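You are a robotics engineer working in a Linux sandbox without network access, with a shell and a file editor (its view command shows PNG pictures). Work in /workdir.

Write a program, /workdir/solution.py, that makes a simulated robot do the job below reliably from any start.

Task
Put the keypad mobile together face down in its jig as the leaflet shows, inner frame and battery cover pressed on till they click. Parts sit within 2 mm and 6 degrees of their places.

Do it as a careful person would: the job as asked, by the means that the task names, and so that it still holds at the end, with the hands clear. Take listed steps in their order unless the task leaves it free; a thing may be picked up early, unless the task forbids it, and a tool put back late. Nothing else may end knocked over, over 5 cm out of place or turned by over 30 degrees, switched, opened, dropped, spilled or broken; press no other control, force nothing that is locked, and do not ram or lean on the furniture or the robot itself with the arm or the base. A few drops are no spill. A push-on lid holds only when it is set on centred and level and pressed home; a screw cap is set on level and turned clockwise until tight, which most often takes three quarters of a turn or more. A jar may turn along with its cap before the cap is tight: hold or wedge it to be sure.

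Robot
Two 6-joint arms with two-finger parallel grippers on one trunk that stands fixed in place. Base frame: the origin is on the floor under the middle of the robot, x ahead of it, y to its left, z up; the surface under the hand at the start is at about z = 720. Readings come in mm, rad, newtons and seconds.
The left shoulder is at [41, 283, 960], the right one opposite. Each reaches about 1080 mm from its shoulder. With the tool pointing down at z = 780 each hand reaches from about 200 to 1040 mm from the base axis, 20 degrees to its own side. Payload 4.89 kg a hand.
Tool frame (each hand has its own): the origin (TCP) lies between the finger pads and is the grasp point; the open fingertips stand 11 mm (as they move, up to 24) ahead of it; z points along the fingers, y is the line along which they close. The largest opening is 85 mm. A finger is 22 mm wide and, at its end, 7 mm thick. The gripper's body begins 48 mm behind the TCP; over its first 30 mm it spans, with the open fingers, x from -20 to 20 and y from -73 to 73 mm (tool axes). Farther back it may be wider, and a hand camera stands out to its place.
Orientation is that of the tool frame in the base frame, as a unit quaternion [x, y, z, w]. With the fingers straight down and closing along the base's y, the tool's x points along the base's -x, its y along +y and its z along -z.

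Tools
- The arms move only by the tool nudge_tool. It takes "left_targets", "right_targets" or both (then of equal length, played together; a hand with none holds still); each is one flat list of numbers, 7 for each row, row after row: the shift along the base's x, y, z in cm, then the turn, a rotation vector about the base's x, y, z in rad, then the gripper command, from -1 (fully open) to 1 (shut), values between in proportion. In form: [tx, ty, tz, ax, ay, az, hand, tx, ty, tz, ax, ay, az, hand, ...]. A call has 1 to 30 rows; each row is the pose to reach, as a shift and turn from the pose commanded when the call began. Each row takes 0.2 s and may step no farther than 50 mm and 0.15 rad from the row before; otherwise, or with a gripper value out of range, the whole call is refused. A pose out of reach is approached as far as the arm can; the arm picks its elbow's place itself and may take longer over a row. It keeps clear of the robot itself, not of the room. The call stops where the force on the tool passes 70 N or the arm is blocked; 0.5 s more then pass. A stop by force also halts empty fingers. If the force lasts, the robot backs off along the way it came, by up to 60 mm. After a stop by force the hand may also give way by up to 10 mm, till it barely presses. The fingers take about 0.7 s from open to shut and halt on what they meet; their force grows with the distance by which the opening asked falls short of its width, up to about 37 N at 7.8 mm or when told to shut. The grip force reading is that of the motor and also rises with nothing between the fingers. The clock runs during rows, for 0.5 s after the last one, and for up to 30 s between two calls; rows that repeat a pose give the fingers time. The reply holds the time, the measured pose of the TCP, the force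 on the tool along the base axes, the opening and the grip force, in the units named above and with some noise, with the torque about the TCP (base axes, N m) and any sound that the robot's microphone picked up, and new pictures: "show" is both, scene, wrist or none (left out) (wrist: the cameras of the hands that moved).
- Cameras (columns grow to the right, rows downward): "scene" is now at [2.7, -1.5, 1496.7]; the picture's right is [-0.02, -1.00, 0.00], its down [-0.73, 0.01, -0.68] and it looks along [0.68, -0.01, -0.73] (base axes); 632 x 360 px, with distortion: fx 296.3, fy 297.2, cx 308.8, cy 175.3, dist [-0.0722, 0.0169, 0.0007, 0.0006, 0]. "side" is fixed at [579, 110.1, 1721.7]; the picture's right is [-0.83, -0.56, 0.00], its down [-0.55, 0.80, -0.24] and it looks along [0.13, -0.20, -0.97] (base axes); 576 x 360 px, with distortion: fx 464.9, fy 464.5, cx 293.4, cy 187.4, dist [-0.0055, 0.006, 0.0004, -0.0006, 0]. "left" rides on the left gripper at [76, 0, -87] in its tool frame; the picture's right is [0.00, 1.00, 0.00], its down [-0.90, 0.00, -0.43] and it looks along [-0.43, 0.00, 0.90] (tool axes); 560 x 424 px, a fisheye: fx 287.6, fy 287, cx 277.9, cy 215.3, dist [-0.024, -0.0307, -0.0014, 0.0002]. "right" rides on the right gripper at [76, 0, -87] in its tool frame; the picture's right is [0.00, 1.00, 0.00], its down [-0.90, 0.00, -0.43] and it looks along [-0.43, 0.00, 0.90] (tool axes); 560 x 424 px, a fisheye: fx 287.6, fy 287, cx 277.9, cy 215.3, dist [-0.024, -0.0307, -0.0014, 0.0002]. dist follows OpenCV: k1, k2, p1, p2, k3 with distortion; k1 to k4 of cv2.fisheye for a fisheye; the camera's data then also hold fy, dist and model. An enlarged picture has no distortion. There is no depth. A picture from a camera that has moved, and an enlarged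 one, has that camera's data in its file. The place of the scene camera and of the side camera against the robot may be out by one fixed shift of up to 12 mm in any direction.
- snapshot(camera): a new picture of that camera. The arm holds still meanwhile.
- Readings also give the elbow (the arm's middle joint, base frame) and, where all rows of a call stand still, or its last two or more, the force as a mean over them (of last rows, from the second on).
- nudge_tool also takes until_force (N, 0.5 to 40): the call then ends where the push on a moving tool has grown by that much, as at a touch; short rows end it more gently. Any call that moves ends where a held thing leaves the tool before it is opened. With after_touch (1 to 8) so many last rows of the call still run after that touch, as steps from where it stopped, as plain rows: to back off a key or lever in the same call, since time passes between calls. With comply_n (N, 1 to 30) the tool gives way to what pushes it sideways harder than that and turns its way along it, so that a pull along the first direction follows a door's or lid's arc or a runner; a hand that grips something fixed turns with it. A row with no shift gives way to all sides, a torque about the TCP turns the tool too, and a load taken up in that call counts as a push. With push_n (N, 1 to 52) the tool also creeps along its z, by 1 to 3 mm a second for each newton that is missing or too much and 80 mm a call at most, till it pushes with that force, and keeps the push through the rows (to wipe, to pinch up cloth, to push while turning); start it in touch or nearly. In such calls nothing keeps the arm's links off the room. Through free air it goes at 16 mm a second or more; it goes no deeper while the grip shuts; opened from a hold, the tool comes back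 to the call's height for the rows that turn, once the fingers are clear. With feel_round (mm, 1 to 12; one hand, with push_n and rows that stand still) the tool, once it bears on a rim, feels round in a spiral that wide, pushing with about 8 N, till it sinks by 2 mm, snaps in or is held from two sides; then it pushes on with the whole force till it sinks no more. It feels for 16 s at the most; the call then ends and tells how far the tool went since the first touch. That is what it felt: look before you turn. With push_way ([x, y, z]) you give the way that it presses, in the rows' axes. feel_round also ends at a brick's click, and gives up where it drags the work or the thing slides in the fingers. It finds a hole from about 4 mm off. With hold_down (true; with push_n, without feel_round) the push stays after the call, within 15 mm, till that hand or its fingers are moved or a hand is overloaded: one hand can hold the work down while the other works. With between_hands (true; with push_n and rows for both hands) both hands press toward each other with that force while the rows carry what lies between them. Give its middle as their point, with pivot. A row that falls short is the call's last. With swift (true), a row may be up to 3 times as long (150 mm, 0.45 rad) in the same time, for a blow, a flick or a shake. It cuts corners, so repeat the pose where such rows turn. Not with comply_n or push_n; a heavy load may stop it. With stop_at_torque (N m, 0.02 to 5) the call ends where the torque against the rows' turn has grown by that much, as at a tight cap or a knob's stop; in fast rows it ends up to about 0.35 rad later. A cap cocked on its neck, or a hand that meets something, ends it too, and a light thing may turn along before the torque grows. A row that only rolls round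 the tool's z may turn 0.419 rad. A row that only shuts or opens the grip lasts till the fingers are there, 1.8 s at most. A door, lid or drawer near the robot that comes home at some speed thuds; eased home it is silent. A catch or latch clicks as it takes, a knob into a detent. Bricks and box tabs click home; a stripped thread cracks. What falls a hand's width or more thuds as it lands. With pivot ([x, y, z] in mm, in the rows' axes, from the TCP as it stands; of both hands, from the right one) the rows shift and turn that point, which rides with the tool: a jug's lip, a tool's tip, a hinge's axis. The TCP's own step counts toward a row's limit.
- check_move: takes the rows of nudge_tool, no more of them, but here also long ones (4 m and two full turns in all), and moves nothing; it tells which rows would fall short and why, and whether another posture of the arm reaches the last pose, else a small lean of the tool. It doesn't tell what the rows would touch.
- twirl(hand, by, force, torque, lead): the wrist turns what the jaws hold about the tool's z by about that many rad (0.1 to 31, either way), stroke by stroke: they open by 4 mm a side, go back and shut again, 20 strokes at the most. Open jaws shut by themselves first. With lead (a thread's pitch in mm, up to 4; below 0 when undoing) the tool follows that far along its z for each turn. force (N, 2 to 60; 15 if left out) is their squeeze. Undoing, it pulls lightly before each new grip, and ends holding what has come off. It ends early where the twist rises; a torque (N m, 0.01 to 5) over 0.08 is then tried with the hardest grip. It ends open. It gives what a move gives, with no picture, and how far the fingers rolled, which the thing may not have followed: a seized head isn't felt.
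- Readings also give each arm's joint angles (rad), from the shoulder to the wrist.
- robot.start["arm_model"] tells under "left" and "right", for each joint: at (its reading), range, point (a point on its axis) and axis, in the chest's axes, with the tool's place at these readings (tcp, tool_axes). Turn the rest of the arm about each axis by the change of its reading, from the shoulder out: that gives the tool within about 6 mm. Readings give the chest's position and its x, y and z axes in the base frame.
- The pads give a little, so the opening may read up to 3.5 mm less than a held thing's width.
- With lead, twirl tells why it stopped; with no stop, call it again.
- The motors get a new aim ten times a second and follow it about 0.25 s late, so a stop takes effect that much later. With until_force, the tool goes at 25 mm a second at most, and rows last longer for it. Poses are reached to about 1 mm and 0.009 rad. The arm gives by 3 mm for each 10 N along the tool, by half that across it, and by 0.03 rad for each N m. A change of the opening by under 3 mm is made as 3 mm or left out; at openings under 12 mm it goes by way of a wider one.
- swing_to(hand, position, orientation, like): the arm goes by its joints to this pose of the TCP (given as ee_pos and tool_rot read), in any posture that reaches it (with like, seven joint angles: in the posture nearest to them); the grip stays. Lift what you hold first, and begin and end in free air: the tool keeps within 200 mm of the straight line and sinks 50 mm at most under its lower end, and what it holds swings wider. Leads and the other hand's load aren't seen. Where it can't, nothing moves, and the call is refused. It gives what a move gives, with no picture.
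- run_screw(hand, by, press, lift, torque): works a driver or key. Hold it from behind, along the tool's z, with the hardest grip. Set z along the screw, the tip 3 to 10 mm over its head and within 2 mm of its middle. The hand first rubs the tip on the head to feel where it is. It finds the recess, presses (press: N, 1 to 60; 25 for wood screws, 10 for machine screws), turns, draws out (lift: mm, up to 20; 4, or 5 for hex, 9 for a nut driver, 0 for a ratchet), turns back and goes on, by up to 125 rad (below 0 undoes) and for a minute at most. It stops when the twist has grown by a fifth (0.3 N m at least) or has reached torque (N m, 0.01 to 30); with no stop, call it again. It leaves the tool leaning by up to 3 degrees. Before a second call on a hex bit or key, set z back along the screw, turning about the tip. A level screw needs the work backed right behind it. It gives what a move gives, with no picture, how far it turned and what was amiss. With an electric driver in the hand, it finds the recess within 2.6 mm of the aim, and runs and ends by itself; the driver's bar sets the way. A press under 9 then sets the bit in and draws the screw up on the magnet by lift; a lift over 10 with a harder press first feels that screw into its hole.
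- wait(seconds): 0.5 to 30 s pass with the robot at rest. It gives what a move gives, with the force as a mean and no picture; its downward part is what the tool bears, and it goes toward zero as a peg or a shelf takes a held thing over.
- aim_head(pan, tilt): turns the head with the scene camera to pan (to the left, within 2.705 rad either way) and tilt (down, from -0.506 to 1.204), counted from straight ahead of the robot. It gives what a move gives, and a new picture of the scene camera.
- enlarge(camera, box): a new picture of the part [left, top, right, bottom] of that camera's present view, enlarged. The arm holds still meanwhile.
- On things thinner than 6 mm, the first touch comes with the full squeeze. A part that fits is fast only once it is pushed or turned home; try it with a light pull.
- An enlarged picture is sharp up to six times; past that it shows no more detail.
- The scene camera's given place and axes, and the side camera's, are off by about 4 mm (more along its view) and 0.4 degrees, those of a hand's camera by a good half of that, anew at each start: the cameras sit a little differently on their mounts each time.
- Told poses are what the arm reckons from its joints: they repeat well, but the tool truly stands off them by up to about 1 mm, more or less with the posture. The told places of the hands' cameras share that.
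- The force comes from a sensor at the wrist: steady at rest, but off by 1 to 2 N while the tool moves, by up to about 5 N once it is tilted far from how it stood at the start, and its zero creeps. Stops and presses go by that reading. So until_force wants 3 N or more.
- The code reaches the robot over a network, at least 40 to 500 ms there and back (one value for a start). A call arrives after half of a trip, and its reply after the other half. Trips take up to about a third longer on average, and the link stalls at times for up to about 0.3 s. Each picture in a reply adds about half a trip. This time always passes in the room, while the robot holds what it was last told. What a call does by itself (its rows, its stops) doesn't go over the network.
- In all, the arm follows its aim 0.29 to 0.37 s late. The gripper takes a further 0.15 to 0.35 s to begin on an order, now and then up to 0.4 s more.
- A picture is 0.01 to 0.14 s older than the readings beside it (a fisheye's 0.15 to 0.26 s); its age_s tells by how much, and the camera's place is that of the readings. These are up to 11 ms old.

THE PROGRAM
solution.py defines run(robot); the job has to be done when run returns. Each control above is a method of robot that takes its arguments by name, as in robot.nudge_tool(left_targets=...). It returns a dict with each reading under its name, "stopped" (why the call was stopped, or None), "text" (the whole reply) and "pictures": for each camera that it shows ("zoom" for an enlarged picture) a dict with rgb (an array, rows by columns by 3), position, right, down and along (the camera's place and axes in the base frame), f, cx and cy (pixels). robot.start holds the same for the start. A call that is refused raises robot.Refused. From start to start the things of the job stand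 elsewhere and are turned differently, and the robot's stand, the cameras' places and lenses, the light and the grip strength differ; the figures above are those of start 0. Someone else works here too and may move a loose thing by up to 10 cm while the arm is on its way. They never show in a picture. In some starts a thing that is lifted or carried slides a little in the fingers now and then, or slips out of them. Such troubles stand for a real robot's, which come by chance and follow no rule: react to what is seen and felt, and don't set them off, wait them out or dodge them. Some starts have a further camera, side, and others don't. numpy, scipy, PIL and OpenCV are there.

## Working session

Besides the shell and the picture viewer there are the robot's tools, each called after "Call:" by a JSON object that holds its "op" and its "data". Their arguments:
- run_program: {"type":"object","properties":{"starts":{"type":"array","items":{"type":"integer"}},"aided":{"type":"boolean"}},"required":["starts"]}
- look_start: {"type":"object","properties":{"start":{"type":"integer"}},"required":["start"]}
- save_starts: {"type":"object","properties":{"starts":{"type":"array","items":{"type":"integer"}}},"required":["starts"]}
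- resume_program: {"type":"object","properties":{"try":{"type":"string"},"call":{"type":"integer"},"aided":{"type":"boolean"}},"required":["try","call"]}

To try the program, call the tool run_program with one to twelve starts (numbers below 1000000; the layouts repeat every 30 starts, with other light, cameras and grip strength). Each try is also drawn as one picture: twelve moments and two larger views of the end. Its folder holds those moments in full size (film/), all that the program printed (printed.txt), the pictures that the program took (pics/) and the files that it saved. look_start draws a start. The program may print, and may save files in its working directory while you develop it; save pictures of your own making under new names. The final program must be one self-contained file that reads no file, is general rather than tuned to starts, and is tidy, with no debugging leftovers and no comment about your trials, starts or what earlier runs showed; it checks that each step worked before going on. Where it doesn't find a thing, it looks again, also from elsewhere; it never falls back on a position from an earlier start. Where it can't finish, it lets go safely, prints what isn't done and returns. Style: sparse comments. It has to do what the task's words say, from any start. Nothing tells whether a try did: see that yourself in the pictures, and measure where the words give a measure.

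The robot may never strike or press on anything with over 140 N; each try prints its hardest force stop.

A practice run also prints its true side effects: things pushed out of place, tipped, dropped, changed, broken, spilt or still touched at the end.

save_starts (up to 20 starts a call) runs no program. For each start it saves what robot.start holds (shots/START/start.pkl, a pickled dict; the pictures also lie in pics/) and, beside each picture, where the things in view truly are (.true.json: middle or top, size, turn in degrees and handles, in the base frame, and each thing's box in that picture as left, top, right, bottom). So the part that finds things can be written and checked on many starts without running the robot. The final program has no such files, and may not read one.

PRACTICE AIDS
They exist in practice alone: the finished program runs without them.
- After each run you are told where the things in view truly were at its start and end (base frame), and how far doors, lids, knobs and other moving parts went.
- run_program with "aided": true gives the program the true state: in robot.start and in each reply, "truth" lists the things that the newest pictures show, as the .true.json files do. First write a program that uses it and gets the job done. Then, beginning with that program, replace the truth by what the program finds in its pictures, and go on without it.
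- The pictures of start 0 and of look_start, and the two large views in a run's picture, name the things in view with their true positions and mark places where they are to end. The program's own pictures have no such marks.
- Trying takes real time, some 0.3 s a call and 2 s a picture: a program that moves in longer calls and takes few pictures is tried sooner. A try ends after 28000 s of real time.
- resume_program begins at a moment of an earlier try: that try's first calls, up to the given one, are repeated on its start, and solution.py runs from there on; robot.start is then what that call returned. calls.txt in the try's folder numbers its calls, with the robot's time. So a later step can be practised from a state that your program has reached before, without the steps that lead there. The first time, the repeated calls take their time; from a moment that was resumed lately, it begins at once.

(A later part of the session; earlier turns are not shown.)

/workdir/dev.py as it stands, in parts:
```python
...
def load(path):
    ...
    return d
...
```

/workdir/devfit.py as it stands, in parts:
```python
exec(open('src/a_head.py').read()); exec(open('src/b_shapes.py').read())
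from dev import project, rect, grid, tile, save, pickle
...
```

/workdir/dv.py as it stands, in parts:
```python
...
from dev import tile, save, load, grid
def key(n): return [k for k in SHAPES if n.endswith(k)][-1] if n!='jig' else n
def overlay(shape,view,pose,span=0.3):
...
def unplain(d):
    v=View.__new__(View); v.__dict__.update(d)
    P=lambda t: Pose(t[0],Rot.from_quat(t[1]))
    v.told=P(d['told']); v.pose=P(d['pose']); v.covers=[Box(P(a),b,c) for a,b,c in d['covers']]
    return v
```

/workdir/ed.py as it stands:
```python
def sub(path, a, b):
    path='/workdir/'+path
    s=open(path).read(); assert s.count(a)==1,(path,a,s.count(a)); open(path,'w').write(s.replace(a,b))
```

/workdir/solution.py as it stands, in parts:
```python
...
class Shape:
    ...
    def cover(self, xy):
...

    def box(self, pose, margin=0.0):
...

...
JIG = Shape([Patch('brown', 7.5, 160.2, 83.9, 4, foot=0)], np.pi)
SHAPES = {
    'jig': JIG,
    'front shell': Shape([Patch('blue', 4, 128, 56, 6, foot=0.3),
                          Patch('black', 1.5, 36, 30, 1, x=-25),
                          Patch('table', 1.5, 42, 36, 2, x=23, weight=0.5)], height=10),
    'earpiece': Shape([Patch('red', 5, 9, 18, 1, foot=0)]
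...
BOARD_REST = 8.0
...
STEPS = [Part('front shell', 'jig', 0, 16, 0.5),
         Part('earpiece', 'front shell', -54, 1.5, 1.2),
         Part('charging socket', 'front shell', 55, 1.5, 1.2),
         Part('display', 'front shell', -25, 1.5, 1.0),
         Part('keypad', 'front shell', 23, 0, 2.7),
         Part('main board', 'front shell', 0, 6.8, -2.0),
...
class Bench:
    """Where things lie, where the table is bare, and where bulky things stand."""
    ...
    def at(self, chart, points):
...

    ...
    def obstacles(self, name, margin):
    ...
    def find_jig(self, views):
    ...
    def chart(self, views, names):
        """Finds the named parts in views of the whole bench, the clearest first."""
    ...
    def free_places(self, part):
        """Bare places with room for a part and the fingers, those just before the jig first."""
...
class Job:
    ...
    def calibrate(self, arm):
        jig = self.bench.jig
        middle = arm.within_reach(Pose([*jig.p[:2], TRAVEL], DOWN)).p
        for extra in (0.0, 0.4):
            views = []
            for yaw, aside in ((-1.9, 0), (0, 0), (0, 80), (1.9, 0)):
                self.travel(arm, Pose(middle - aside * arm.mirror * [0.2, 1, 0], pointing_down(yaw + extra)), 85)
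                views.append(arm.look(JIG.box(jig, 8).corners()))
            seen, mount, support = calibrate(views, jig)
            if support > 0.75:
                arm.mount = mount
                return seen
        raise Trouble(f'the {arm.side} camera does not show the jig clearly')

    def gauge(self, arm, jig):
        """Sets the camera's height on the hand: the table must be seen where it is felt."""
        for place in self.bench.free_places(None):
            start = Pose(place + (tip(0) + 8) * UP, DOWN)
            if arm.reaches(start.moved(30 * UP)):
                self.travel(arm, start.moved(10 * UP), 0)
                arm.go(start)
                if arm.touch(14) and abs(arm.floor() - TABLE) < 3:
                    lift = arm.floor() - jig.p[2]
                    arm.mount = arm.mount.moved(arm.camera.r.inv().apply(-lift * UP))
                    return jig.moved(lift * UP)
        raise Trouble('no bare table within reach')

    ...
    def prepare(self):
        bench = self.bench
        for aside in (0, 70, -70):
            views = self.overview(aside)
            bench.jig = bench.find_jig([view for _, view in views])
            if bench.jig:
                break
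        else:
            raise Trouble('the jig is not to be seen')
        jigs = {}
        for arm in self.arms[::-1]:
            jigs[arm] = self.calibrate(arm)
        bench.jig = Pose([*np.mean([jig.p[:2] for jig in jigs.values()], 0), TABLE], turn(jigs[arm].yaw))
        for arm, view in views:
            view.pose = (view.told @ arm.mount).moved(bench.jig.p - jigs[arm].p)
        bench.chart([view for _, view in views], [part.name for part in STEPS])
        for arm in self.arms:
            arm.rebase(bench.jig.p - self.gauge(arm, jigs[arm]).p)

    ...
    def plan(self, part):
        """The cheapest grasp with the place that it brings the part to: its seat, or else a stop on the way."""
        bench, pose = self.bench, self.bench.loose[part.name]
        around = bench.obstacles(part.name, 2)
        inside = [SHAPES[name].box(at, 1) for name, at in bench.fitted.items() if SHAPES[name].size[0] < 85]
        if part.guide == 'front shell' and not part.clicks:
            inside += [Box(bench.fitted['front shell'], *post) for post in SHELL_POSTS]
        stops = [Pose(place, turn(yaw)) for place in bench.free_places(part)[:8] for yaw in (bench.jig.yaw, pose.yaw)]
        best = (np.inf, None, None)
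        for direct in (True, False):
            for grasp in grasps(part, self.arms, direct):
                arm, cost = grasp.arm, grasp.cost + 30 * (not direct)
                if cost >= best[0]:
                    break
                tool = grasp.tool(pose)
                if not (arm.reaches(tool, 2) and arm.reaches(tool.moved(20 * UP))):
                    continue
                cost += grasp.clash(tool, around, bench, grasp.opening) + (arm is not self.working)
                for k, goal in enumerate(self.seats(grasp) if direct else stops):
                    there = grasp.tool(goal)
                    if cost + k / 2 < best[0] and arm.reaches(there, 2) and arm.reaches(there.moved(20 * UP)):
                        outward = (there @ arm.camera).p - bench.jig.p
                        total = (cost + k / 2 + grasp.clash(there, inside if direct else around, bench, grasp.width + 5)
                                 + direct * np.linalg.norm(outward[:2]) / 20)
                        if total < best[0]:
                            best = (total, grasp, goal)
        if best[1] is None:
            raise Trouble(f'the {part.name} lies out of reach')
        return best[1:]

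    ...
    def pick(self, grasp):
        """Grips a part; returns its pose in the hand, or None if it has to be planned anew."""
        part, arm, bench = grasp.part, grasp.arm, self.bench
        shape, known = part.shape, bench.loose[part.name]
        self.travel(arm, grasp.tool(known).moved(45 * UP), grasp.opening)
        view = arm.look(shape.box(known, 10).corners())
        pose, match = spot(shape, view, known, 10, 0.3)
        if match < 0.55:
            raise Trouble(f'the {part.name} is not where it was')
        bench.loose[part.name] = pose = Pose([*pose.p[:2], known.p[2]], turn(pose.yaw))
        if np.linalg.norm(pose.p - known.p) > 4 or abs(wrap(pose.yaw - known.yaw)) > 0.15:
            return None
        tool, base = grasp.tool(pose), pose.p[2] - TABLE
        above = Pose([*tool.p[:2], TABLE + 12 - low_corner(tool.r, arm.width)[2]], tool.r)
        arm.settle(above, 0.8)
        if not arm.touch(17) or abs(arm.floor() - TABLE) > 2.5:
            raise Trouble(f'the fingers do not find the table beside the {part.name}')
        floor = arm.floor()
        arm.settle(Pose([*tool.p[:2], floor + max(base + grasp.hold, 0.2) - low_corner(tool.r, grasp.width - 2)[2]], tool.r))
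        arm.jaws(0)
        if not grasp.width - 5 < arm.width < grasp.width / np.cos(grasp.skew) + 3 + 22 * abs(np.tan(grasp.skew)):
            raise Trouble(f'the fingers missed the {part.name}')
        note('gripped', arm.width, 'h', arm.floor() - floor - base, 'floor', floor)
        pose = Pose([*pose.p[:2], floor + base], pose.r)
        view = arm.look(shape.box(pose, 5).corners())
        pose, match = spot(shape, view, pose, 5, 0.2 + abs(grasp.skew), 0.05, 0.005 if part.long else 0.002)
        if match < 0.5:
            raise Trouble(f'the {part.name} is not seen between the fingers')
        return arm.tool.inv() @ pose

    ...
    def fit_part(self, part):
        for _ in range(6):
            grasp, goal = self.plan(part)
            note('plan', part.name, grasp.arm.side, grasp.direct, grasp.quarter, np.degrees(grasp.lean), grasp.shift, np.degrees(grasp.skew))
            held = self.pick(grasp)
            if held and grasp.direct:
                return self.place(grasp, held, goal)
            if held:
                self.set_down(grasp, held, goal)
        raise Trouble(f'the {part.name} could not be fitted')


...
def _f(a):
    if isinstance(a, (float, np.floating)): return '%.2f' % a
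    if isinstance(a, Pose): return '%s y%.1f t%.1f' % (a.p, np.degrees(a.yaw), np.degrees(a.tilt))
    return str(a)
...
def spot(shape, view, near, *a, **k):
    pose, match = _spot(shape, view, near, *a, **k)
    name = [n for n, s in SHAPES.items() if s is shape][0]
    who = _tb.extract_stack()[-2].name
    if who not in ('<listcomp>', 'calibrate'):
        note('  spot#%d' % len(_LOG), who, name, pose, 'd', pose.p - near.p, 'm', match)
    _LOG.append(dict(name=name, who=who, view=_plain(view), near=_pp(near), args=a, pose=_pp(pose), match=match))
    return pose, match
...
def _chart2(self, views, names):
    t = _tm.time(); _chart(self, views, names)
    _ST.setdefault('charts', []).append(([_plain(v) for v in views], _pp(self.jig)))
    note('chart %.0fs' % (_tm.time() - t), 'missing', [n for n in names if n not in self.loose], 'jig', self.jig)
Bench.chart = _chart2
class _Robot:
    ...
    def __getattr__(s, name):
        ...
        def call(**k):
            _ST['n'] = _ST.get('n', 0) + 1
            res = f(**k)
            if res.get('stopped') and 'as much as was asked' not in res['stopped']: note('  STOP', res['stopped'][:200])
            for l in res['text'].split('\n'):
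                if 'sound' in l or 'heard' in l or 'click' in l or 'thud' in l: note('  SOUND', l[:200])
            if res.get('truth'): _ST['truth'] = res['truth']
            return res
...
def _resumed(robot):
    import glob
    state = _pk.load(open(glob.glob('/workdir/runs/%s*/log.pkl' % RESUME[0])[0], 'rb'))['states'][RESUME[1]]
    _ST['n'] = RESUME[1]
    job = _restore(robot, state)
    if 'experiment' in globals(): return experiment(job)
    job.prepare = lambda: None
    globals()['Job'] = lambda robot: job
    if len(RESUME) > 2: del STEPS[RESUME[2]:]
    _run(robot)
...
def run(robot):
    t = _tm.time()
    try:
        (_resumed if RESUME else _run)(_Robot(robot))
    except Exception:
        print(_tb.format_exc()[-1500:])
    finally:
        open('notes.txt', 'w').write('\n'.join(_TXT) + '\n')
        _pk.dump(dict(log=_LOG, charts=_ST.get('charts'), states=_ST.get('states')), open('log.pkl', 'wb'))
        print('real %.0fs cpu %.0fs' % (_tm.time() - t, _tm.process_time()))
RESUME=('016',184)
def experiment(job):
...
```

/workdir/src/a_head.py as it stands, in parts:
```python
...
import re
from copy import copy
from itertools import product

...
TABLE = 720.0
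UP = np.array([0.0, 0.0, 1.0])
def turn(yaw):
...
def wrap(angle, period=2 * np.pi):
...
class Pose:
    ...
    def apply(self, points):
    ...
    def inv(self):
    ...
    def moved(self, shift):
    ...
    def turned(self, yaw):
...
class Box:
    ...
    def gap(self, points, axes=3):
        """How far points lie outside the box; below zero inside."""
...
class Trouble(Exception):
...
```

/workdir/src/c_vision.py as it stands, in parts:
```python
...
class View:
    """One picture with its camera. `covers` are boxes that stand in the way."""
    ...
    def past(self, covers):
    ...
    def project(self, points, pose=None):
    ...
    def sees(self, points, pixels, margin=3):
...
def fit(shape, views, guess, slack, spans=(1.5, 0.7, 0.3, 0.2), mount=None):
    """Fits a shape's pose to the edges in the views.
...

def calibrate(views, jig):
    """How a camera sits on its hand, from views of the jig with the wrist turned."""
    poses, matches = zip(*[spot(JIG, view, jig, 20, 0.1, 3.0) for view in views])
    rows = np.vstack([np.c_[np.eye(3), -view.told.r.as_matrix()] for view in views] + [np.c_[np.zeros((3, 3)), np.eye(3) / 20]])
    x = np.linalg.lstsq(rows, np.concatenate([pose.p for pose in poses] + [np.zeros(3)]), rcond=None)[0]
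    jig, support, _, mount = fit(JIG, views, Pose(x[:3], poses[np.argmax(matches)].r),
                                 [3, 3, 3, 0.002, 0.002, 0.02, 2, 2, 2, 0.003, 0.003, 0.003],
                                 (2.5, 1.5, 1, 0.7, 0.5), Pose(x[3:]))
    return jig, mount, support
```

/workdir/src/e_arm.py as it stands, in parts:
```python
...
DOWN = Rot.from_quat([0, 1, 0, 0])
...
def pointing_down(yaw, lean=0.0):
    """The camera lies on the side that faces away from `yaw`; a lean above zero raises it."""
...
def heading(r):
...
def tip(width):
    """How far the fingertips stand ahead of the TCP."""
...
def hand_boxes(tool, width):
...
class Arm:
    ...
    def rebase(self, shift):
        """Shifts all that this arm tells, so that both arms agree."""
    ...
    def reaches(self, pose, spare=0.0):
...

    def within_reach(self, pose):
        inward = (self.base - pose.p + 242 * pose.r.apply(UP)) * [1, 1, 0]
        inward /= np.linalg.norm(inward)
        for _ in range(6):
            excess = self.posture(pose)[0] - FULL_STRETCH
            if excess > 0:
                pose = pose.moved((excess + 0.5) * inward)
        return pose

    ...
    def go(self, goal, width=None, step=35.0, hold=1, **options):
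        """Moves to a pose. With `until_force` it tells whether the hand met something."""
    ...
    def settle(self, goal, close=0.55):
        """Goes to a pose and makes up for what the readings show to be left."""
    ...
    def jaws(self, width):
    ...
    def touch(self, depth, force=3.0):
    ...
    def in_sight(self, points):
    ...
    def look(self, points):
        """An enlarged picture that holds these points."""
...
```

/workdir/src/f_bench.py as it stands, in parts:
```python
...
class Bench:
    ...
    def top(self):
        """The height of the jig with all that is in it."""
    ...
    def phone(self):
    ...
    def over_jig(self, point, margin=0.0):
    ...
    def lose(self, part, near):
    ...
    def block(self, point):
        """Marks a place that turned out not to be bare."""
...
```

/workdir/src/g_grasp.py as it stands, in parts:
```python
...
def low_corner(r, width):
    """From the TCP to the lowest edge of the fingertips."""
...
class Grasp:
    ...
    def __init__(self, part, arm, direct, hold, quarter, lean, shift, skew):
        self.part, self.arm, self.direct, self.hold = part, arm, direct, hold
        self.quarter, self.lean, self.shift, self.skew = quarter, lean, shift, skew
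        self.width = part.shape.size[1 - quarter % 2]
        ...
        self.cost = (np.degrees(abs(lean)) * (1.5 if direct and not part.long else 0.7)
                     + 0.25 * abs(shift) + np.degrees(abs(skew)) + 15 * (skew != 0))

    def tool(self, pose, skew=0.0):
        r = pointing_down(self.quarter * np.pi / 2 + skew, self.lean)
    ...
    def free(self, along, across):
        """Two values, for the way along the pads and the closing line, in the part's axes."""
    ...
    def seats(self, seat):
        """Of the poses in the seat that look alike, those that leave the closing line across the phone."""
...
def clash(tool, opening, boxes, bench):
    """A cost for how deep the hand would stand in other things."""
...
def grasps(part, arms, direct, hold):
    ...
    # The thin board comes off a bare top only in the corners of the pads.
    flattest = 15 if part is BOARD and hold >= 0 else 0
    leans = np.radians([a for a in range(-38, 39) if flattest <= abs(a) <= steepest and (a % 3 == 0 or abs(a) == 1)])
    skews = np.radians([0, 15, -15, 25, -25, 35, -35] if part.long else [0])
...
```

```bash
cd /workdir && python - <<'E'
from ed import sub
sub('src/g_grasp.py','''    flattest = 15 if part is BOARD and hold >= 0 else 0
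    leans = np.radians([a for a in range(-38, 39) if flattest <= abs(a) <= steepest and (a % 3 == 0 or abs(a) == 1)])''','''    flattest = 16 if part is BOARD and hold >= 0 else 0
    leans = np.radians([a for a in range(-38, 39, 2) if flattest <= abs(a) <= steepest])''')
sub('src/g_grasp.py','''+ 15 * (skew != 0))
''','''+ 15 * (skew != 0))
        self.kind = (part, arm, quarter)
''')
sub('src/a_head.py','from copy import copy','from collections import Counter\nfrom copy import copy')
E
cat > src/h_job.py <<'E'


# ---------------------------------------------------------------- looking round

TRAVEL = TABLE + 130
ORIGIN = Pose([0, 0, 0])


class Scout:
    """Moves the empty hands, one at a time, and finds things with their cameras."""

    def __init__(self, robot):
        self.arms = [Arm(robot, side) for side in ('left', 'right')]
        self.bench = Bench()
        self.working = None
        self.asides = cycle([0, 70, -70])

    def rise(self, arm):
        if arm.aim.p[2] < TRAVEL:
            arm.go(Pose([*arm.aim.p[:2], TRAVEL], arm.aim.r), hold=0)

    def park(self, arm):
        self.rise(arm)
        arm.go(arm.rest, 85, hold=0)

    def travel(self, arm, goal, width=None):
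        if self.working is not arm:
            for other in self.arms:
                if other is not arm:
                    self.park(other)
            self.working = arm
        if np.linalg.norm((goal.p - arm.aim.p)[:2]) > 15 or (goal.r * arm.aim.r.inv()).magnitude() > 0.2:
            self.rise(arm)
            arm.go(Pose([*goal.p[:2], max(goal.p[2], TRAVEL)], goal.r), width, hold=0)
        arm.go(goal, width)

    def overview(self):
        """Views of the whole bench, each time from other places."""
        views, aside = [], next(self.asides)
        for arm in self.arms:
            y = (aside - 200) * arm.mirror[1]
            for x, lean, near, far in ((605, 0, 430, 790), (870, -0.12, 740, 1120)):
                self.travel(arm, Pose([x + aside / 2, y, 1000], pointing_down(0, lean)), 85)
                corners = [[a + aside / 2, y + b, TABLE] for a, half in ((near, 150), (far, 250)) for b in (-half, half)]
                views.append((arm, arm.look(corners)))
        return views

    def calibrate(self, arm):
        jig = self.bench.jig
        middle = arm.within_reach(Pose([*jig.p[:2], TRAVEL], DOWN)).p
        for extra in (0.0, 0.4, -0.4):
            views = []
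            for yaw, aside in ((-1.9, 0), (0, 0), (0, 80), (1.9, 0)):
                self.travel(arm, Pose(middle - aside * arm.mirror * [0.2, 1, 0], pointing_down(yaw + extra)), 85)
                views.append(arm.look(JIG.box(jig, 8).corners()))
            seen, mount, support = calibrate(views, jig)
            note('calibrated', seen, mount.p, support)
            if support > 0.75:
                arm.mount = mount
                return seen
        raise Trouble(f'the {arm.side} camera does not show the jig clearly')

    def gauge(self, arm, jig):
        """Sets the camera's height on the hand: the table must be seen where it is felt."""
        for _ in range(6):
            starts = [Pose(place + (tip(0) + 13) * UP, DOWN) for place in self.bench.free_places(None)]
            start = next((pose for pose in starts if arm.reaches(pose.moved(30 * UP))), starts[0])
            self.travel(arm, start, 0)
            if arm.touch(19) and abs(arm.floor() - TABLE) < 2.5:
                lift = arm.floor() - jig.p[2]
                note('gauge', arm.floor(), lift)
                arm.mount = arm.mount.moved(arm.camera.r.inv().apply(-lift * UP))
                return jig.moved(lift * UP)
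            self.bench.block(start.p)
        raise Trouble('no bare table within reach')

    def prepare(self):
        bench = self.bench
        for _ in range(3):
            views = self.overview()
            bench.jig = bench.find_jig([view for _, view in views])
            if bench.jig:
                break
        else:
            raise Trouble('the jig is not to be seen')
        jigs = {arm: self.calibrate(arm) for arm in self.arms[::-1]}
        bench.jig = Pose([*np.mean([jig.p[:2] for jig in jigs.values()], 0), TABLE], turn(jigs[self.working].yaw))
        for arm, view in views:
            view.pose = (view.told @ arm.mount).moved(bench.jig.p - jigs[arm].p)
        bench.chart([view for _, view in views])
        if BOARD in bench.loose:
            bench.board_rest = bench.loose[BOARD].level(TABLE)
        for arm in self.arms:
            arm.rebase(bench.jig.p - self.gauge(arm, jigs[arm]).p)

    def nearest_arm(self, point):
        return min(self.arms, key=lambda arm: np.linalg.norm(arm.base - point) - 40 * (arm is self.working))

    def examine(self, part, pose):
        """The full pose of a part that may lie anyhow, from two sides."""
        arm, views, poses = self.nearest_arm(pose.p), [], []
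        middle = arm.within_reach(Pose([*pose.p[:2], TRAVEL - 20], DOWN)).p
        for yaw in (-1.2, 1.2):
            self.travel(arm, Pose(middle, pointing_down(yaw)), 85)
            views.append(arm.look(part.shape.box(pose, 15).corners()))
            poses.append(spot(part.shape, views[-1], pose, 10, np.pi, 4.0, 0.15)[0])
        guesses = [Pose(p, seen.r) for seen in poses for p in (seen.p, crossing(views, poses))]
        fits = [fit(part.shape, views, guess, [2, 2, 3, 0.2, 0.2, min(0.1, part.shape.period)], (2.5, 1.5, 0.7, 0.4, 0.3))
                for guess in guesses]
        pose, support, in_view, _ = max(fits, key=lambda f: f[1] * min(1, f[2] / 0.25))
        note('examined', part.name, pose, support, in_view)
        if support < 0.5 or in_view < 0.25:
            return None
        return pose.level(TABLE) if pose.p[2] < TABLE + 1.6 and pose.tilt < 0.1 else pose

    def search(self, part, point):
        """Looks for a part round a point, on the table and on the jig."""
        bench, arm = self.bench, self.nearest_arm(point)
        self.travel(arm, Pose([point[0] + 30, point[1], TABLE + 240], pointing_down(0, -0.12 * (point[0] > 850))), 85)
        view = arm.look([[point[0] + a, point[1] + b, TABLE] for a in (-140, 140) for b in (-140, 140)])
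        found = [spot(part.shape, view, Pose([*point[:2], TABLE + z]), 120, np.pi, 2.0, 0.03)
                 for z in [0, BOARD_REST.top][:1 + (part is BOARD)]]
        if bench.over_jig(point, 100):
            found += [spot(part.shape, view, bench.jig.level(z), (90, 50), np.pi, 4.0, 0.1)
                      for z in (TABLE + JIG.top, bench.seat(part).p[2] + 2)]
        for pose, match in sorted(found, key=lambda f: -f[1])[:2]:
            pose = match > 0.35 and self.examine(part, pose)
            if pose:
                bench.loose[part] = pose
                return

    def find(self, part):
        bench = self.bench
        if part in bench.last_seen:
            self.search(part, bench.last_seen.pop(part))
        for again in range(3):
            if part not in bench.loose:
                bench.chart([view for _, view in self.overview()])
            if part not in bench.loose and not again:
                self.search(part, bench.jig.p)
        if part not in bench.loose:
            bench.not_at[part].clear()
            raise Trouble(f'the {part.name} is not to be seen')

    def sight(self, arm, part, cover):
        """Measures the jig and the part's guide. Returns the part's seat and the view."""
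        bench = self.bench
        view = arm.look(np.vstack([arm.in_sight(bench.jig.apply(JIG.points)), cover.corners()]))
        jig, match = spot(JIG, view.past([cover, bench.phone()]), bench.jig, 1.5, 0.005, 0.3, 0.002)
        if match < 0.4:
            raise Trouble('the jig is not seen in its place')
        if not part.guide:
            return jig @ part.seat, view
        later = bench.fitted[bench.fitted.index(part.guide) + 1:]
        covers = [cover] + [other.shape.box(jig @ other.seat, 0.8) for other in later]
        guide, support, _, _ = fit(part.guide.shape, [view.past(covers)], jig @ part.guide.seat,
                                   [0.3, 0.3, 0.2, 0.002, 0.002, 0.004], (0.8, 0.5, 0.3))
        note('  guide', ((jig @ part.guide.seat).inv() @ guide), support)
        return (guide if support > 0.5 else jig @ part.guide.seat) @ part.place, view
E
cat > src/i_job.py <<'E'


# ---------------------------------------------------------------- the job

class Job(Scout):
    def __init__(self, robot):
        super().__init__(robot)
        self.holding = None
        self.failed = Counter()

    def plan(self, part):
        """The cheapest grasp, with the seat that it brings the part to, if it can."""
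        bench, pose = self.bench, self.bench.loose[part]
        boxes, on_table = bench.obstacles(part, 2), pose.p[2] < TABLE + 1.6
        best = (np.inf, None, None)
        for direct in (True, False)[not (on_table or part.long):]:
            hold = part.hold if direct or not on_table else min(part.hold, 0.4)
            for grasp in grasps(part, self.arms, direct, max(hold, 0) if on_table else hold):
                arm, cost = grasp.arm, grasp.cost + (0 if direct else 300 if part is BOARD else 30)
                if cost >= best[0]:
                    break
                tool = grasp.tool(pose, grasp.skew)
                if not arm.serves(tool):
                    continue
                cost += clash(tool, grasp.opening, boxes, bench) + (arm is not self.working) + 12 * self.failed[grasp.kind]
                if not direct and cost < best[0]:
                    best = (cost, grasp, None)
                for seat in grasp.seats(bench.seat(part)) if direct else []:
                    there = grasp.tool(seat)
                    if cost < best[0] and arm.serves(there):
                        outward = np.linalg.norm(((there @ arm.camera).p - bench.jig.p)[:2])
                        total = cost + clash(there, grasp.width + 5, boxes, bench) + outward / 20
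                        if total < best[0]:
                            best = (total, grasp, seat)
        if best[1] is None:
            raise Trouble(f'the {part.name} lies out of reach')
        note('plan', best[0], best[1].arm.side, best[1].direct, 'q', best[1].quarter, 'lean', np.degrees(best[1].lean), 'shift', best[1].shift, 'skew', np.degrees(best[1].skew))
        return best[1:]

    def aim_at(self, grasp):
        """Looks at the part from over the grasp; tells whether the grasp still suits."""
        part, arm, bench = grasp.part, grasp.arm, self.bench
        known = bench.loose[part]
        self.travel(arm, grasp.tool(known, grasp.skew).moved(45 * UP), grasp.opening)
        pose, match = spot(part.shape, arm.look(part.shape.box(known, 12).corners()), known, 12)
        if match < 0.55:
            bench.not_at[part].append(known.p)
            bench.lose(part, known.p)
            raise Trouble(f'the {part.name} is not where it was')
        off = known.inv() @ pose
        bench.loose[part] = known @ off.level(0)
        return np.linalg.norm(off.p) < 4 and abs(off.yaw) < 0.15

    def pick(self, grasp):
        """Grips a part; returns its pose in the hand."""
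        part, arm, bench = grasp.part, grasp.arm, self.bench
        shape, pose = part.shape, bench.loose[part]
        tool = grasp.tool(pose, grasp.skew)
        tips = tool.p[2] + low_corner(tool.r, grasp.width - 2)[2]
        level = pose.tilt < 0.03 and (pose.p[2] < TABLE + 1.6 or part is BOARD and not bench.over_jig(pose.p))
        if not level and part.guide and not part.long and bench.phone().gap(pose.p, 2) < 0:
            tips = max(tips, bench.seat(part.guide).p[2] + part.guide.crown + 0.4)
        above = max(pose.p[2] + shape.height + 4, TABLE + 12)
        arm.settle(Pose([*tool.p[:2], above - low_corner(tool.r, arm.width)[2]], tool.r), 0.8)
        met = arm.touch(above - (TABLE - 5 if level else tips - 1.5))
        floor = arm.floor()
        if (not met or abs(floor - TABLE) > 2.5) if level else floor > tips + 1.5:
            raise Trouble(f'the fingers are held up beside the {part.name}')
        error = (floor - TABLE) * level
        tips = max(tips + error, floor + 0.2 * met)
        arm.settle(Pose([*tool.p[:2], tips - low_corner(tool.r, grasp.width - 2)[2]], tool.r))
        arm.jaws(grasp.width - 1.5 if part is BOARD and grasp.hold >= 0 else 0)
        note('gripped', arm.width, 'h', arm.floor() - error - pose.p[2], 'floor', floor)
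        if not grasp.width - 5 < arm.width < grasp.width + 2:
            arm.jaws(grasp.opening)
            raise Trouble(f'the fingers missed the {part.name}')
        self.holding = grasp
        bench.lose(part, pose.p)
        near = arm.tool @ grasp.tool(ORIGIN).inv()
        if level:
            near = near.level(pose.p[2] + error)
        if grasp.direct:
            near = self.in_hand(grasp, near, *((0.05, 0.005) if level else (2.0, 0.05)))
        return arm.tool.inv() @ near

    def in_hand(self, grasp, near, rise, pitch):
        """Where the held part is now; the pads leave it free only in their own plane."""
        shape = grasp.part.shape
        view = grasp.arm.look(shape.box(near, 5).corners())
        pose, match = spot(shape, view, near, grasp.free(7, 0.5), 0.015, rise, grasp.free(0.005, pitch))
        if match < 0.5:
            raise Trouble(f'the {grasp.part.name} is not seen between the fingers')
        return pose

    def carry_level(self, grasp):
        return self.bench.top() + 7 - min(grasp.hold, 0) + 3 * grasp.part.long

    def carry(self, grasp, goal):
        """Takes the held part to a pose: low, but over all things, and turning it where there is room."""
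        arm, bench = grasp.arm, self.bench
        here = arm.aim @ grasp.tool(ORIGIN).inv()
        way = here.p + np.linspace(0, 1, 21)[:, None] * (goal.p - here.p)
        bulk = bench.at(bench.bulky, way)
        level = max(self.carry_level(grasp), here.p[2] + 5 * bench.over_jig(here.p, 30))
        if bulk.max() > max(bulk[0] + 5, -grasp.part.shape.size.max() / 2 - 15):
            level = TABLE + 95
        clear = way[np.argmax(bulk < -115)] if bulk.min() < -115 else goal.p
        for pose in (here, Pose(clear, here.r), goal):
            arm.go(grasp.tool(pose.level(level)), step=25, hold=0)
        arm.go(grasp.tool(goal))

    def lookout(self, grasp, seat):
        """A pose for the held part near its seat from which the camera sees enough of the jig."""
        arm, bench = grasp.arm, self.bench
        points, normals = bench.jig.apply(JIG.points[~JIG.foot]), np.abs(JIG.normals[~JIG.foot, :2])

        def worth(pose):
            tool = arm.within_reach(grasp.tool(pose))
            view = View(arm.lens, hand_boxes(tool, arm.width) + [grasp.part.shape.box(pose, 2), bench.phone()])
            view.pose = tool @ arm.camera
            ends, sides = normals[view.sees(points, view.project(points), 12)].sum(0) / normals.sum(0)
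            return min(ends, 0.4) + min(sides, 0.4) - np.linalg.norm(pose.p - seat.p) / 400

        above = seat.level(self.carry_level(grasp))
        return max((above.moved(bench.jig.r.apply([along, 0, 0])) for along in range(-60, 61, 10)), key=worth)

    def release(self, grasp, width):
        grasp.arm.jaws(width)
        self.holding = None
        grasp.arm.lift(14)

    def set_down(self, grasp):
        """Lays the held part on bare table, or the board on its rest."""
        part, arm, bench = grasp.part, grasp.arm, self.bench
        for last in (False, False, True):
            stops = [Pose(place, bench.jig.r * turn(k * np.pi / 2))
                     for place in bench.free_places(part)[:10] for k in range(4)]
            if part is BOARD and bench.board_rest:
                stops[:0] = [bench.board_rest.moved(BOARD_REST.top * UP).turned(yaw) for yaw in (0, np.pi)]
            boxes = bench.obstacles(part, 2)
            costs = [k / 4 + 2 * (k % 2) + (grasp.tool(stop).r * arm.aim.r.inv()).magnitude()
                     + clash(grasp.tool(stop), grasp.opening, boxes, bench) + 1000 * (not arm.serves(grasp.tool(stop)))
                     for k, stop in enumerate(stops)]
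            stop = stops[np.argmin(costs)]
            self.carry(grasp, stop.moved(14 * UP))
            if arm.touch(20) and arm.tool.p[2] - grasp.tool(stop).p[2] < 4 + 6 * part.long or last:
                break
            bench.block(stop.p)
        self.release(grasp, grasp.opening)
        bench.loose[part] = stop
        bench.not_at[part].clear()

    def place(self, grasp, held, seat):
        part, arm, bench = grasp.part, grasp.arm, self.bench
        self.carry(grasp, self.lookout(grasp, seat))
        seat = self.sight(arm, part, part.shape.box(arm.tool @ held, 2))[0].turned(seat.yaw - bench.seat(part).yaw)
        arm.go(seat.level(self.carry_level(grasp)) @ held.inv())
        before = arm.tool @ held
        now = self.in_hand(grasp, before, *((1.0, 0.03) if part.long else (0.3, 0.01)))
        slid = before.inv() @ now
        note('slid', slid)
        if np.linalg.norm(slid.p) > (8 if part.long else 0.9) or slid.tilt > 0.1:
            raise Trouble(f'the {part.name} has slid in the fingers')
        goal = seat @ now.inv() @ arm.tool
        arm.settle(goal.moved(9 * UP))
        arm.touch(13, 6)
        note('proud', part.name, arm.tool.p - goal.p)
        if arm.tool.p[2] - goal.p[2] > (6 if part.clicks else 3.5):
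            raise Trouble(f'the {part.name} is held up over its seat')
        self.release(grasp, grasp.width + 5)
        bench.lose(part, seat.p)

    def press(self, arm, point, force):
        """Presses on a point with the shut fingertips; returns how far over the point they first touch."""
        outward = np.arctan2(*(point - arm.base)[1::-1])
        turns = [pointing_down(heading(arm.aim.r))] + [pointing_down(outward, -lean) for lean in np.arange(0.05, 0.6, 0.05)]
        poses = [Pose(point - low_corner(r, 0) * (UP if r is turns[0] else 1), r) for r in turns]
        goal = next((pose for pose in poses if arm.serves(pose)), poses[-1])
        arm.go(goal.moved(16 * UP), 0, hold=4)
        arm.settle(goal.moved(7 * UP), 1.0)
        arm.touch(11, 4)
        high = arm.floor() - point[2]
        if force > 4:
            arm.touch(force / 2, force)
        arm.go(goal.moved(16 * UP))
        return high

    def check(self, part, arm):
        """Pats a part down and makes sure that it sits in its place."""
        bench = self.bench
        high = self.press(arm, bench.seat(part).apply(part.crown * UP), 4)
        for swing in (0, 1.2, -1.2):
            yaw = wrap(heading(arm.aim.r)) if not swing else swing
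            arm.lift(10)
            arm.go(Pose([*arm.aim.p[:2], TRAVEL - 30], pointing_down(yaw)), 85, hold=4)
            seat, view = self.sight(arm, part, part.shape.box(bench.seat(part), 2))
            pose, match = spot(part.shape, view, seat.moved(max(high, 0) * UP), 6, np.pi, 0.3, 0.01)
            off = seat.inv() @ pose
            note('sits', part.name, off, 'high', high, 'm', match)
            if (match > 0.45 and np.linalg.norm(off.p[:2]) < 1.3 and abs(off.yaw) < 0.07
                    and high < (4 if part.clicks else 1.2)):
                return
        raise Trouble(f'the {part.name} does not sit in its place')

    def click(self, part, arm, clicks):
        seat = self.bench.seat(part)
        for x, force in ((0, 33), (0, 40), (-40, 40), (40, 40), (0, 40)):
            high = self.press(arm, seat.apply([x, 0, part.crown]), force)
            note('pressed', x, force, high, arm.clicks - clicks)
            if arm.clicks > clicks:
                return
        raise Trouble(f'the {part.name} does not click')

    def recover(self, trouble):
        """Frees the hand after a step that went wrong."""
        for _ in range(3):
            grasp, arm = self.holding, self.working
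            try:
                if grasp:
                    arm.go(arm.aim, hold=3)
                    if 'left the tool' in str(trouble) or arm.width < grasp.width - 5:
                        self.bench.lose(grasp.part, arm.tool.p)
                        self.release(grasp, grasp.width + 5)
                    else:
                        self.set_down(grasp)
                return
            except Trouble as further:
                trouble = further

    def fit_part(self, part):
        for _ in range(12):
            grasp = None
            try:
                if part not in self.bench.loose:
                    self.find(part)
                grasp, seat = self.plan(part)
                if not self.aim_at(grasp):
                    continue
                held, clicks = self.pick(grasp), grasp.arm.clicks
                if not seat:
                    self.set_down(grasp)
                    continue
                self.place(grasp, held, seat)
                self.check(part, grasp.arm)
                if part.clicks:
                    self.click(part, grasp.arm, clicks)
                self.bench.fitted.append(part)
                return
            except Trouble as trouble:
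                print(f'Trying again, as {trouble}.')
                note('TROUBLE', trouble)
                self.failed[grasp and grasp.kind] += 1
                self.recover(trouble)
        raise Trouble(f'the {part.name} could not be fitted')


def run(robot):
    job = Job(robot)
    try:
        job.prepare()
        for part in STEPS:
            if part not in job.bench.fitted:
                job.fit_part(part)
        print('The mobile is assembled.')
    except (Trouble, robot.Refused) as trouble:
        job.recover(trouble)
        print(f'Stopped, as {trouble}. Not fitted:', ', '.join(part.name for part in STEPS if part not in job.bench.fitted))
    for arm in job.arms:
        job.park(arm)
E
python - <<'E'
from ed import sub
sub('src/a_head.py','from itertools import product','from itertools import cycle, product')
sub('src/e_arm.py','''    def within_reach(self''','''    def serves(self, pose):
        return self.reaches(pose, 2) and self.reaches(pose.moved(20 * UP))

    def within_reach(self''')
sub('src/c_vision.py','''def calibrate(views, jig):''','''def crossing(views, poses):
    """Where the lines of sight to a thing meet."""
    rays = [pose.p - view.pose.p for view, pose in zip(views, poses)]
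    across = [np.eye(3) - np.outer(ray, ray) / (ray @ ray) for ray in rays]
    return np.linalg.solve(sum(across), sum(a @ pose.p for a, pose in zip(across, poses)))


def calibrate(views, jig):''')
E
cat > devlog.py <<'E'


# ---- development hooks
import pickle as _pk, time as _tm, traceback as _tb
np.set_printoptions(precision=2, suppress=True, linewidth=200)
_LOG, _TXT, _ST = [], [], {}
def _f(a):
    if isinstance(a, (float, np.floating)): return '%.2f' % a
    if isinstance(a, Pose): return '%s y%.1f t%.1f' % (a.p, np.degrees(a.yaw), np.degrees(a.tilt))
    return str(a)
def note(*a):
    _TXT.append('[%d] ' % _ST.get('n', 0) + ' '.join(_f(x) for x in a))
def _pp(p): return (p.p, p.r.as_quat())
def _plain(v):
    d = dict(v.__dict__)
    for k in ('told', 'pose'): d[k] = _pp(d[k])
    d['covers'] = [(_pp(b.pose), b.low, b.high) for b in d['covers']]
    d['rgb'] = cv2.imencode('.jpg', d['rgb'], [cv2.IMWRITE_JPEG_QUALITY, 98, cv2.IMWRITE_JPEG_SAMPLING_FACTOR, cv2.IMWRITE_JPEG_SAMPLING_FACTOR_444])[1]
    return d
_SH = {p.name: p.shape for p in STEPS}; _SH['jig'] = JIG
_PT = {p.name: p for p in STEPS}
_spot = spot
def spot(shape, view, near, *a, **k):
    pose, match = _spot(shape, view, near, *a, **k)
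    name = [n for n, s in _SH.items() if s is shape][0]
    who = [f.name for f in _tb.extract_stack()[:-1] if f.name != '<listcomp>'][-1]
    if who != 'calibrate':
        note('  spot#%d' % len(_LOG), who, name, pose, 'd', pose.p - near.p, 'm', match)
    _LOG.append(dict(name=name, who=who, view=_plain(view), near=_pp(near), args=a, pose=_pp(pose), match=match))
    return pose, match
_chart = Bench.chart
def _chart2(self, views):
    t = _tm.time(); _chart(self, views)
    _ST.setdefault('charts', []).append(([_plain(v) for v in views], _pp(self.jig)))
    note('chart %.0fs' % (_tm.time() - t), 'missing', [p.name for p in STEPS if p not in self.loose and p not in self.fitted], 'jig', self.jig)
Bench.chart = _chart2
class _Robot:
    def __init__(s, r): s.r = r; s.start = r.start; s.Refused = r.Refused
    def __getattr__(s, name):
        f = getattr(s.r, name)
        def call(**k):
            _ST['n'] = _ST.get('n', 0) + 1
            res = f(**k)
            if res.get('stopped') and 'as much as was asked' not in res['stopped']: note('  STOP', res['stopped'][:200])
            for l in res['text'].split('\n'):
                if 'heard' in l: note('  SOUND', l[:200])
            if res.get('truth'): _ST['truth'] = res['truth']
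            return res
        return call
def _enc(o):
    if isinstance(o, Pose): return ('POSE', o.p, o.r.as_quat())
    if isinstance(o, Part): return ('PART', o.name)
    if isinstance(o, dict): return {_enc(k): _enc(v) for k, v in o.items()}
    if isinstance(o, list): return [_enc(v) for v in o]
    return o
def _dec(o):
    if isinstance(o, tuple) and o and isinstance(o[0], str) and o[0] == 'POSE': return Pose(o[1], Rot.from_quat(o[2]))
    if isinstance(o, tuple) and o and isinstance(o[0], str) and o[0] == 'PART': return _PT[o[1]]
    if isinstance(o, dict): return {_dec(k): _dec(v) for k, v in o.items()}
    if isinstance(o, list): return [_dec(v) for v in o]
    return o
import zlib as _zl
def _snap(self, part):
    _ST.setdefault('states', {})[_ST.get('n', 0)] = _zl.compress(_pk.dumps(dict(step=STEPS.index(part), bench=_enc(self.bench.__dict__), working=self.working and self.working.side,
        arms=[_enc({k: (dict(v, rgb=np.zeros_like(v['rgb'])) if k == 'lens' else v) for k, v in a.__dict__.items() if k != 'robot'}) for a in self.arms])), 1)
_fit_part = Job.fit_part
def _fit_part2(self, part):
    _snap(self, part)
    note('==', part.name)
    return _fit_part(self, part)
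Job.fit_part = _fit_part2
_find = Job.find
def _find2(self, part):
    _snap(self, part)
    note('-- find', part.name)
    return _find(self, part)
Job.find = _find2
RESUME = None
def _restore(robot, state):
    state = _pk.loads(_zl.decompress(state))
    job = Job.__new__(Job); job.bench = Bench(); job.bench.__dict__.update(_dec(state['bench'])); job.arms = []
    job.asides = cycle([70, -70, 0]); job.holding = None; job.failed = Counter()
    for d in state['arms']:
        a = Arm.__new__(Arm); a.__dict__.update(_dec(d)); a.robot = robot; job.arms.append(a)
    job.working = {a.side: a for a in job.arms}.get(state['working'])
    return job
def _resumed(robot):
    import glob
    state = _pk.load(open(glob.glob('/workdir/runs/%s*/log.pkl' % RESUME[0])[0], 'rb'))['states'][RESUME[1]]
    _ST['n'] = RESUME[1]
    job = _restore(robot, state)
    if 'experiment' in globals(): return experiment(job)
    job.prepare = lambda: None
    globals()['Job'] = lambda robot: job
    if len(RESUME) > 2: del STEPS[RESUME[2]:]
    _run(robot)
_run = run
def run(robot):
    t = _tm.time()
    try:
        (_resumed if RESUME else _run)(_Robot(robot))
    except Exception:
        print(_tb.format_exc()[-1500:])
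    finally:
        open('notes.txt', 'w').write('\n'.join(_TXT) + '\n')
        _pk.dump(dict(log=_LOG, charts=_ST.get('charts'), states=_ST.get('states')), open('log.pkl', 'wb'))
        print('real %.0fs cpu %.0fs' % (_tm.time() - t, _tm.process_time()))
E
python - <<'E'
from ed import sub
sub('dv.py',"def key(n):","def note(*a): pass\nSHAPES={p.name:p.shape for p in STEPS}; SHAPES['jig']=JIG\nPARTS={p.name:p for p in STEPS}\ndef key(n):")
sub('dv.py',"v.__dict__.update(d)\n","v.__dict__.update(d)\n    if v.rgb.ndim<3: v.rgb=cv2.imdecode(v.rgb,1)\n")
E
cat > mk.sh <<'E'
#!/bin/sh
cd /workdir
if [ "$1" = final ]; then cat src/[a-z]_*.py | grep -v '^ *note(' > solution.py
else cat src/[a-z]_*.py devlog.py $1 > solution.py; fi
python -c "import solution"
E
./mk.sh; python -m pyflakes solution.py 2>&1 | head; df -h /workdir | tail -1
```

```text
python3.13: No module named pyflakes
/dev/vda        252G  2.2G   79G   3% /
```

Call:
{"op": "run_program", "data": {"starts": [0]}}

```text
start 0: the program ran to its end; ended at 815 s after 487 calls; force stops 0; side effects: none; picture: runs/022_start0/film.png
truly, at the start (base frame, mm): blue front shell middle [709.0, -133.0, 725.0], turned 4.0 degrees; red earpiece middle [814.0, 245.0, 722.0], turned -19.0 degrees; silver charging socket middle [533.0, -44.0, 722.0], turned -48.0 degrees; white display middle [928.0, 146.0, 722.0], turned 146.0 degrees; grey keypad middle [911.0, 249.0, 723.0], turned 83.0 degrees; green main board middle [888.0, 41.0, 730.0], turned -82.0 degrees; yellow torch lamp middle [612.0, -190.0, 723.0], turned 129.0 degrees; black phone camera middle [939.0, -180.0, 723.0], turned -93.0 degrees; gold vibration motor middle [936.0, -72.0, 723.0], turned -107.0 degrees;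 orange ringer middle [827.0, -126.0, 723.0], turned 133.0 degrees; keypad mobile battery middle [787.0, -278.0, 723.0], turned 12.0 degrees; grey inner frame middle [671.0, 188.0, 725.0], turned 8.0 degrees; blue battery cover middle [661.0, 314.0, 724.0], turned -168.0 degrees; return label middle [823.0, 355.0, 795.0], turned -90.0 degrees; brown mailer right inner wall middle [672.0, 417.0, 721.0], turned to 0.0 degrees (shut 90.0, open 0.0); brown mailer right wall top middle [672.0, 449.0, 721.0], turned to 0.0 degrees (shut 90.0, open 0.0)
truly, at the end (base frame, mm): blue front shell middle [790.0, 20.0, 741.0], turned -90.0 degrees; red earpiece middle [790.0, 75.0, 740.0], turned 90.0 degrees; silver charging socket middle [790.0, -34.0, 740.0], turned -90.0 degrees; white display middle [790.0, 46.0, 740.0], turned -90.0 degrees; grey keypad middle [790.0, -2.0, 740.0], turned -90.0 degrees; green main board middle [791.0, 21.0, 745.0], turned -90.0 degrees; yellow torch lamp middle [790.0, 75.0, 751.0], turned -90.0 degrees; black phone camera middle [790.0, 61.0, 751.0], turned 0.0 degrees; gold vibration motor middle [790.0, 24.0, 751.0], turned -15.0 degrees; orange ringer middle [790.0, 43.0, 751.0], turned -90.0 degrees; keypad mobile battery middle [790.0, -11.0, 751.0], turned -90.0 degrees; grey inner frame middle [790.0, 20.0, 745.0], turned -90.0 degrees; blue battery cover middle [790.0, 20.0, 752.0], turned -90.0 degrees; brown mailer right front ear middle [587.0, 490.0, 721.0], turned to -0.0 degrees (shut 90.0, open 0.0); brown mailer front wall middle [586.0, 610.0, 721.0], turned to 0.0 degrees (shut 90.0, open 0.0); brown mailer right outer wall middle [672.0, 482.0, 721.0], turned to -0.0 degrees (shut 90.0, open 0.0)
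truly, parts that move: brown mailer right inner wall turns from 90 (shut) to 0 (open) degrees: 0 at the start, 0 to 0 on the way, 0 at the end; brown mailer right wall top turns from 90 (shut) to 0 (open) degrees: 0 at the start, 0 to 0 on the way, 0 at the end; brown mailer right front ear turns from 90 (shut) to 0 (open) degrees: -0 at the start, -0 to -0 on the way, -0 at the end; brown mailer front wall turns from 90 (shut) to 0 (open) degrees: 0 at the start, 0 to 0 on the way, 0 at the end; brown mailer right outer wall turns from 90 (shut) to 0 (open) degrees: -0 at the start, -0 to -0 on the way, -0 at the end; brown mailer left front ear turns from 90 (shut) to 0 (open) degrees: -0 at the start, -0 to -0 on the way, -0 at the end; brown mailer right lid wing turns from 90 (shut) to 0 (open) degrees: 0 at the start, 0 to 0 on the way, 0 at the end
Trying again, as the fingers missed the charging socket.
Trying again, as the charging socket is not where it was.
The mobile is assembled.
real 666s cpu 84s
```

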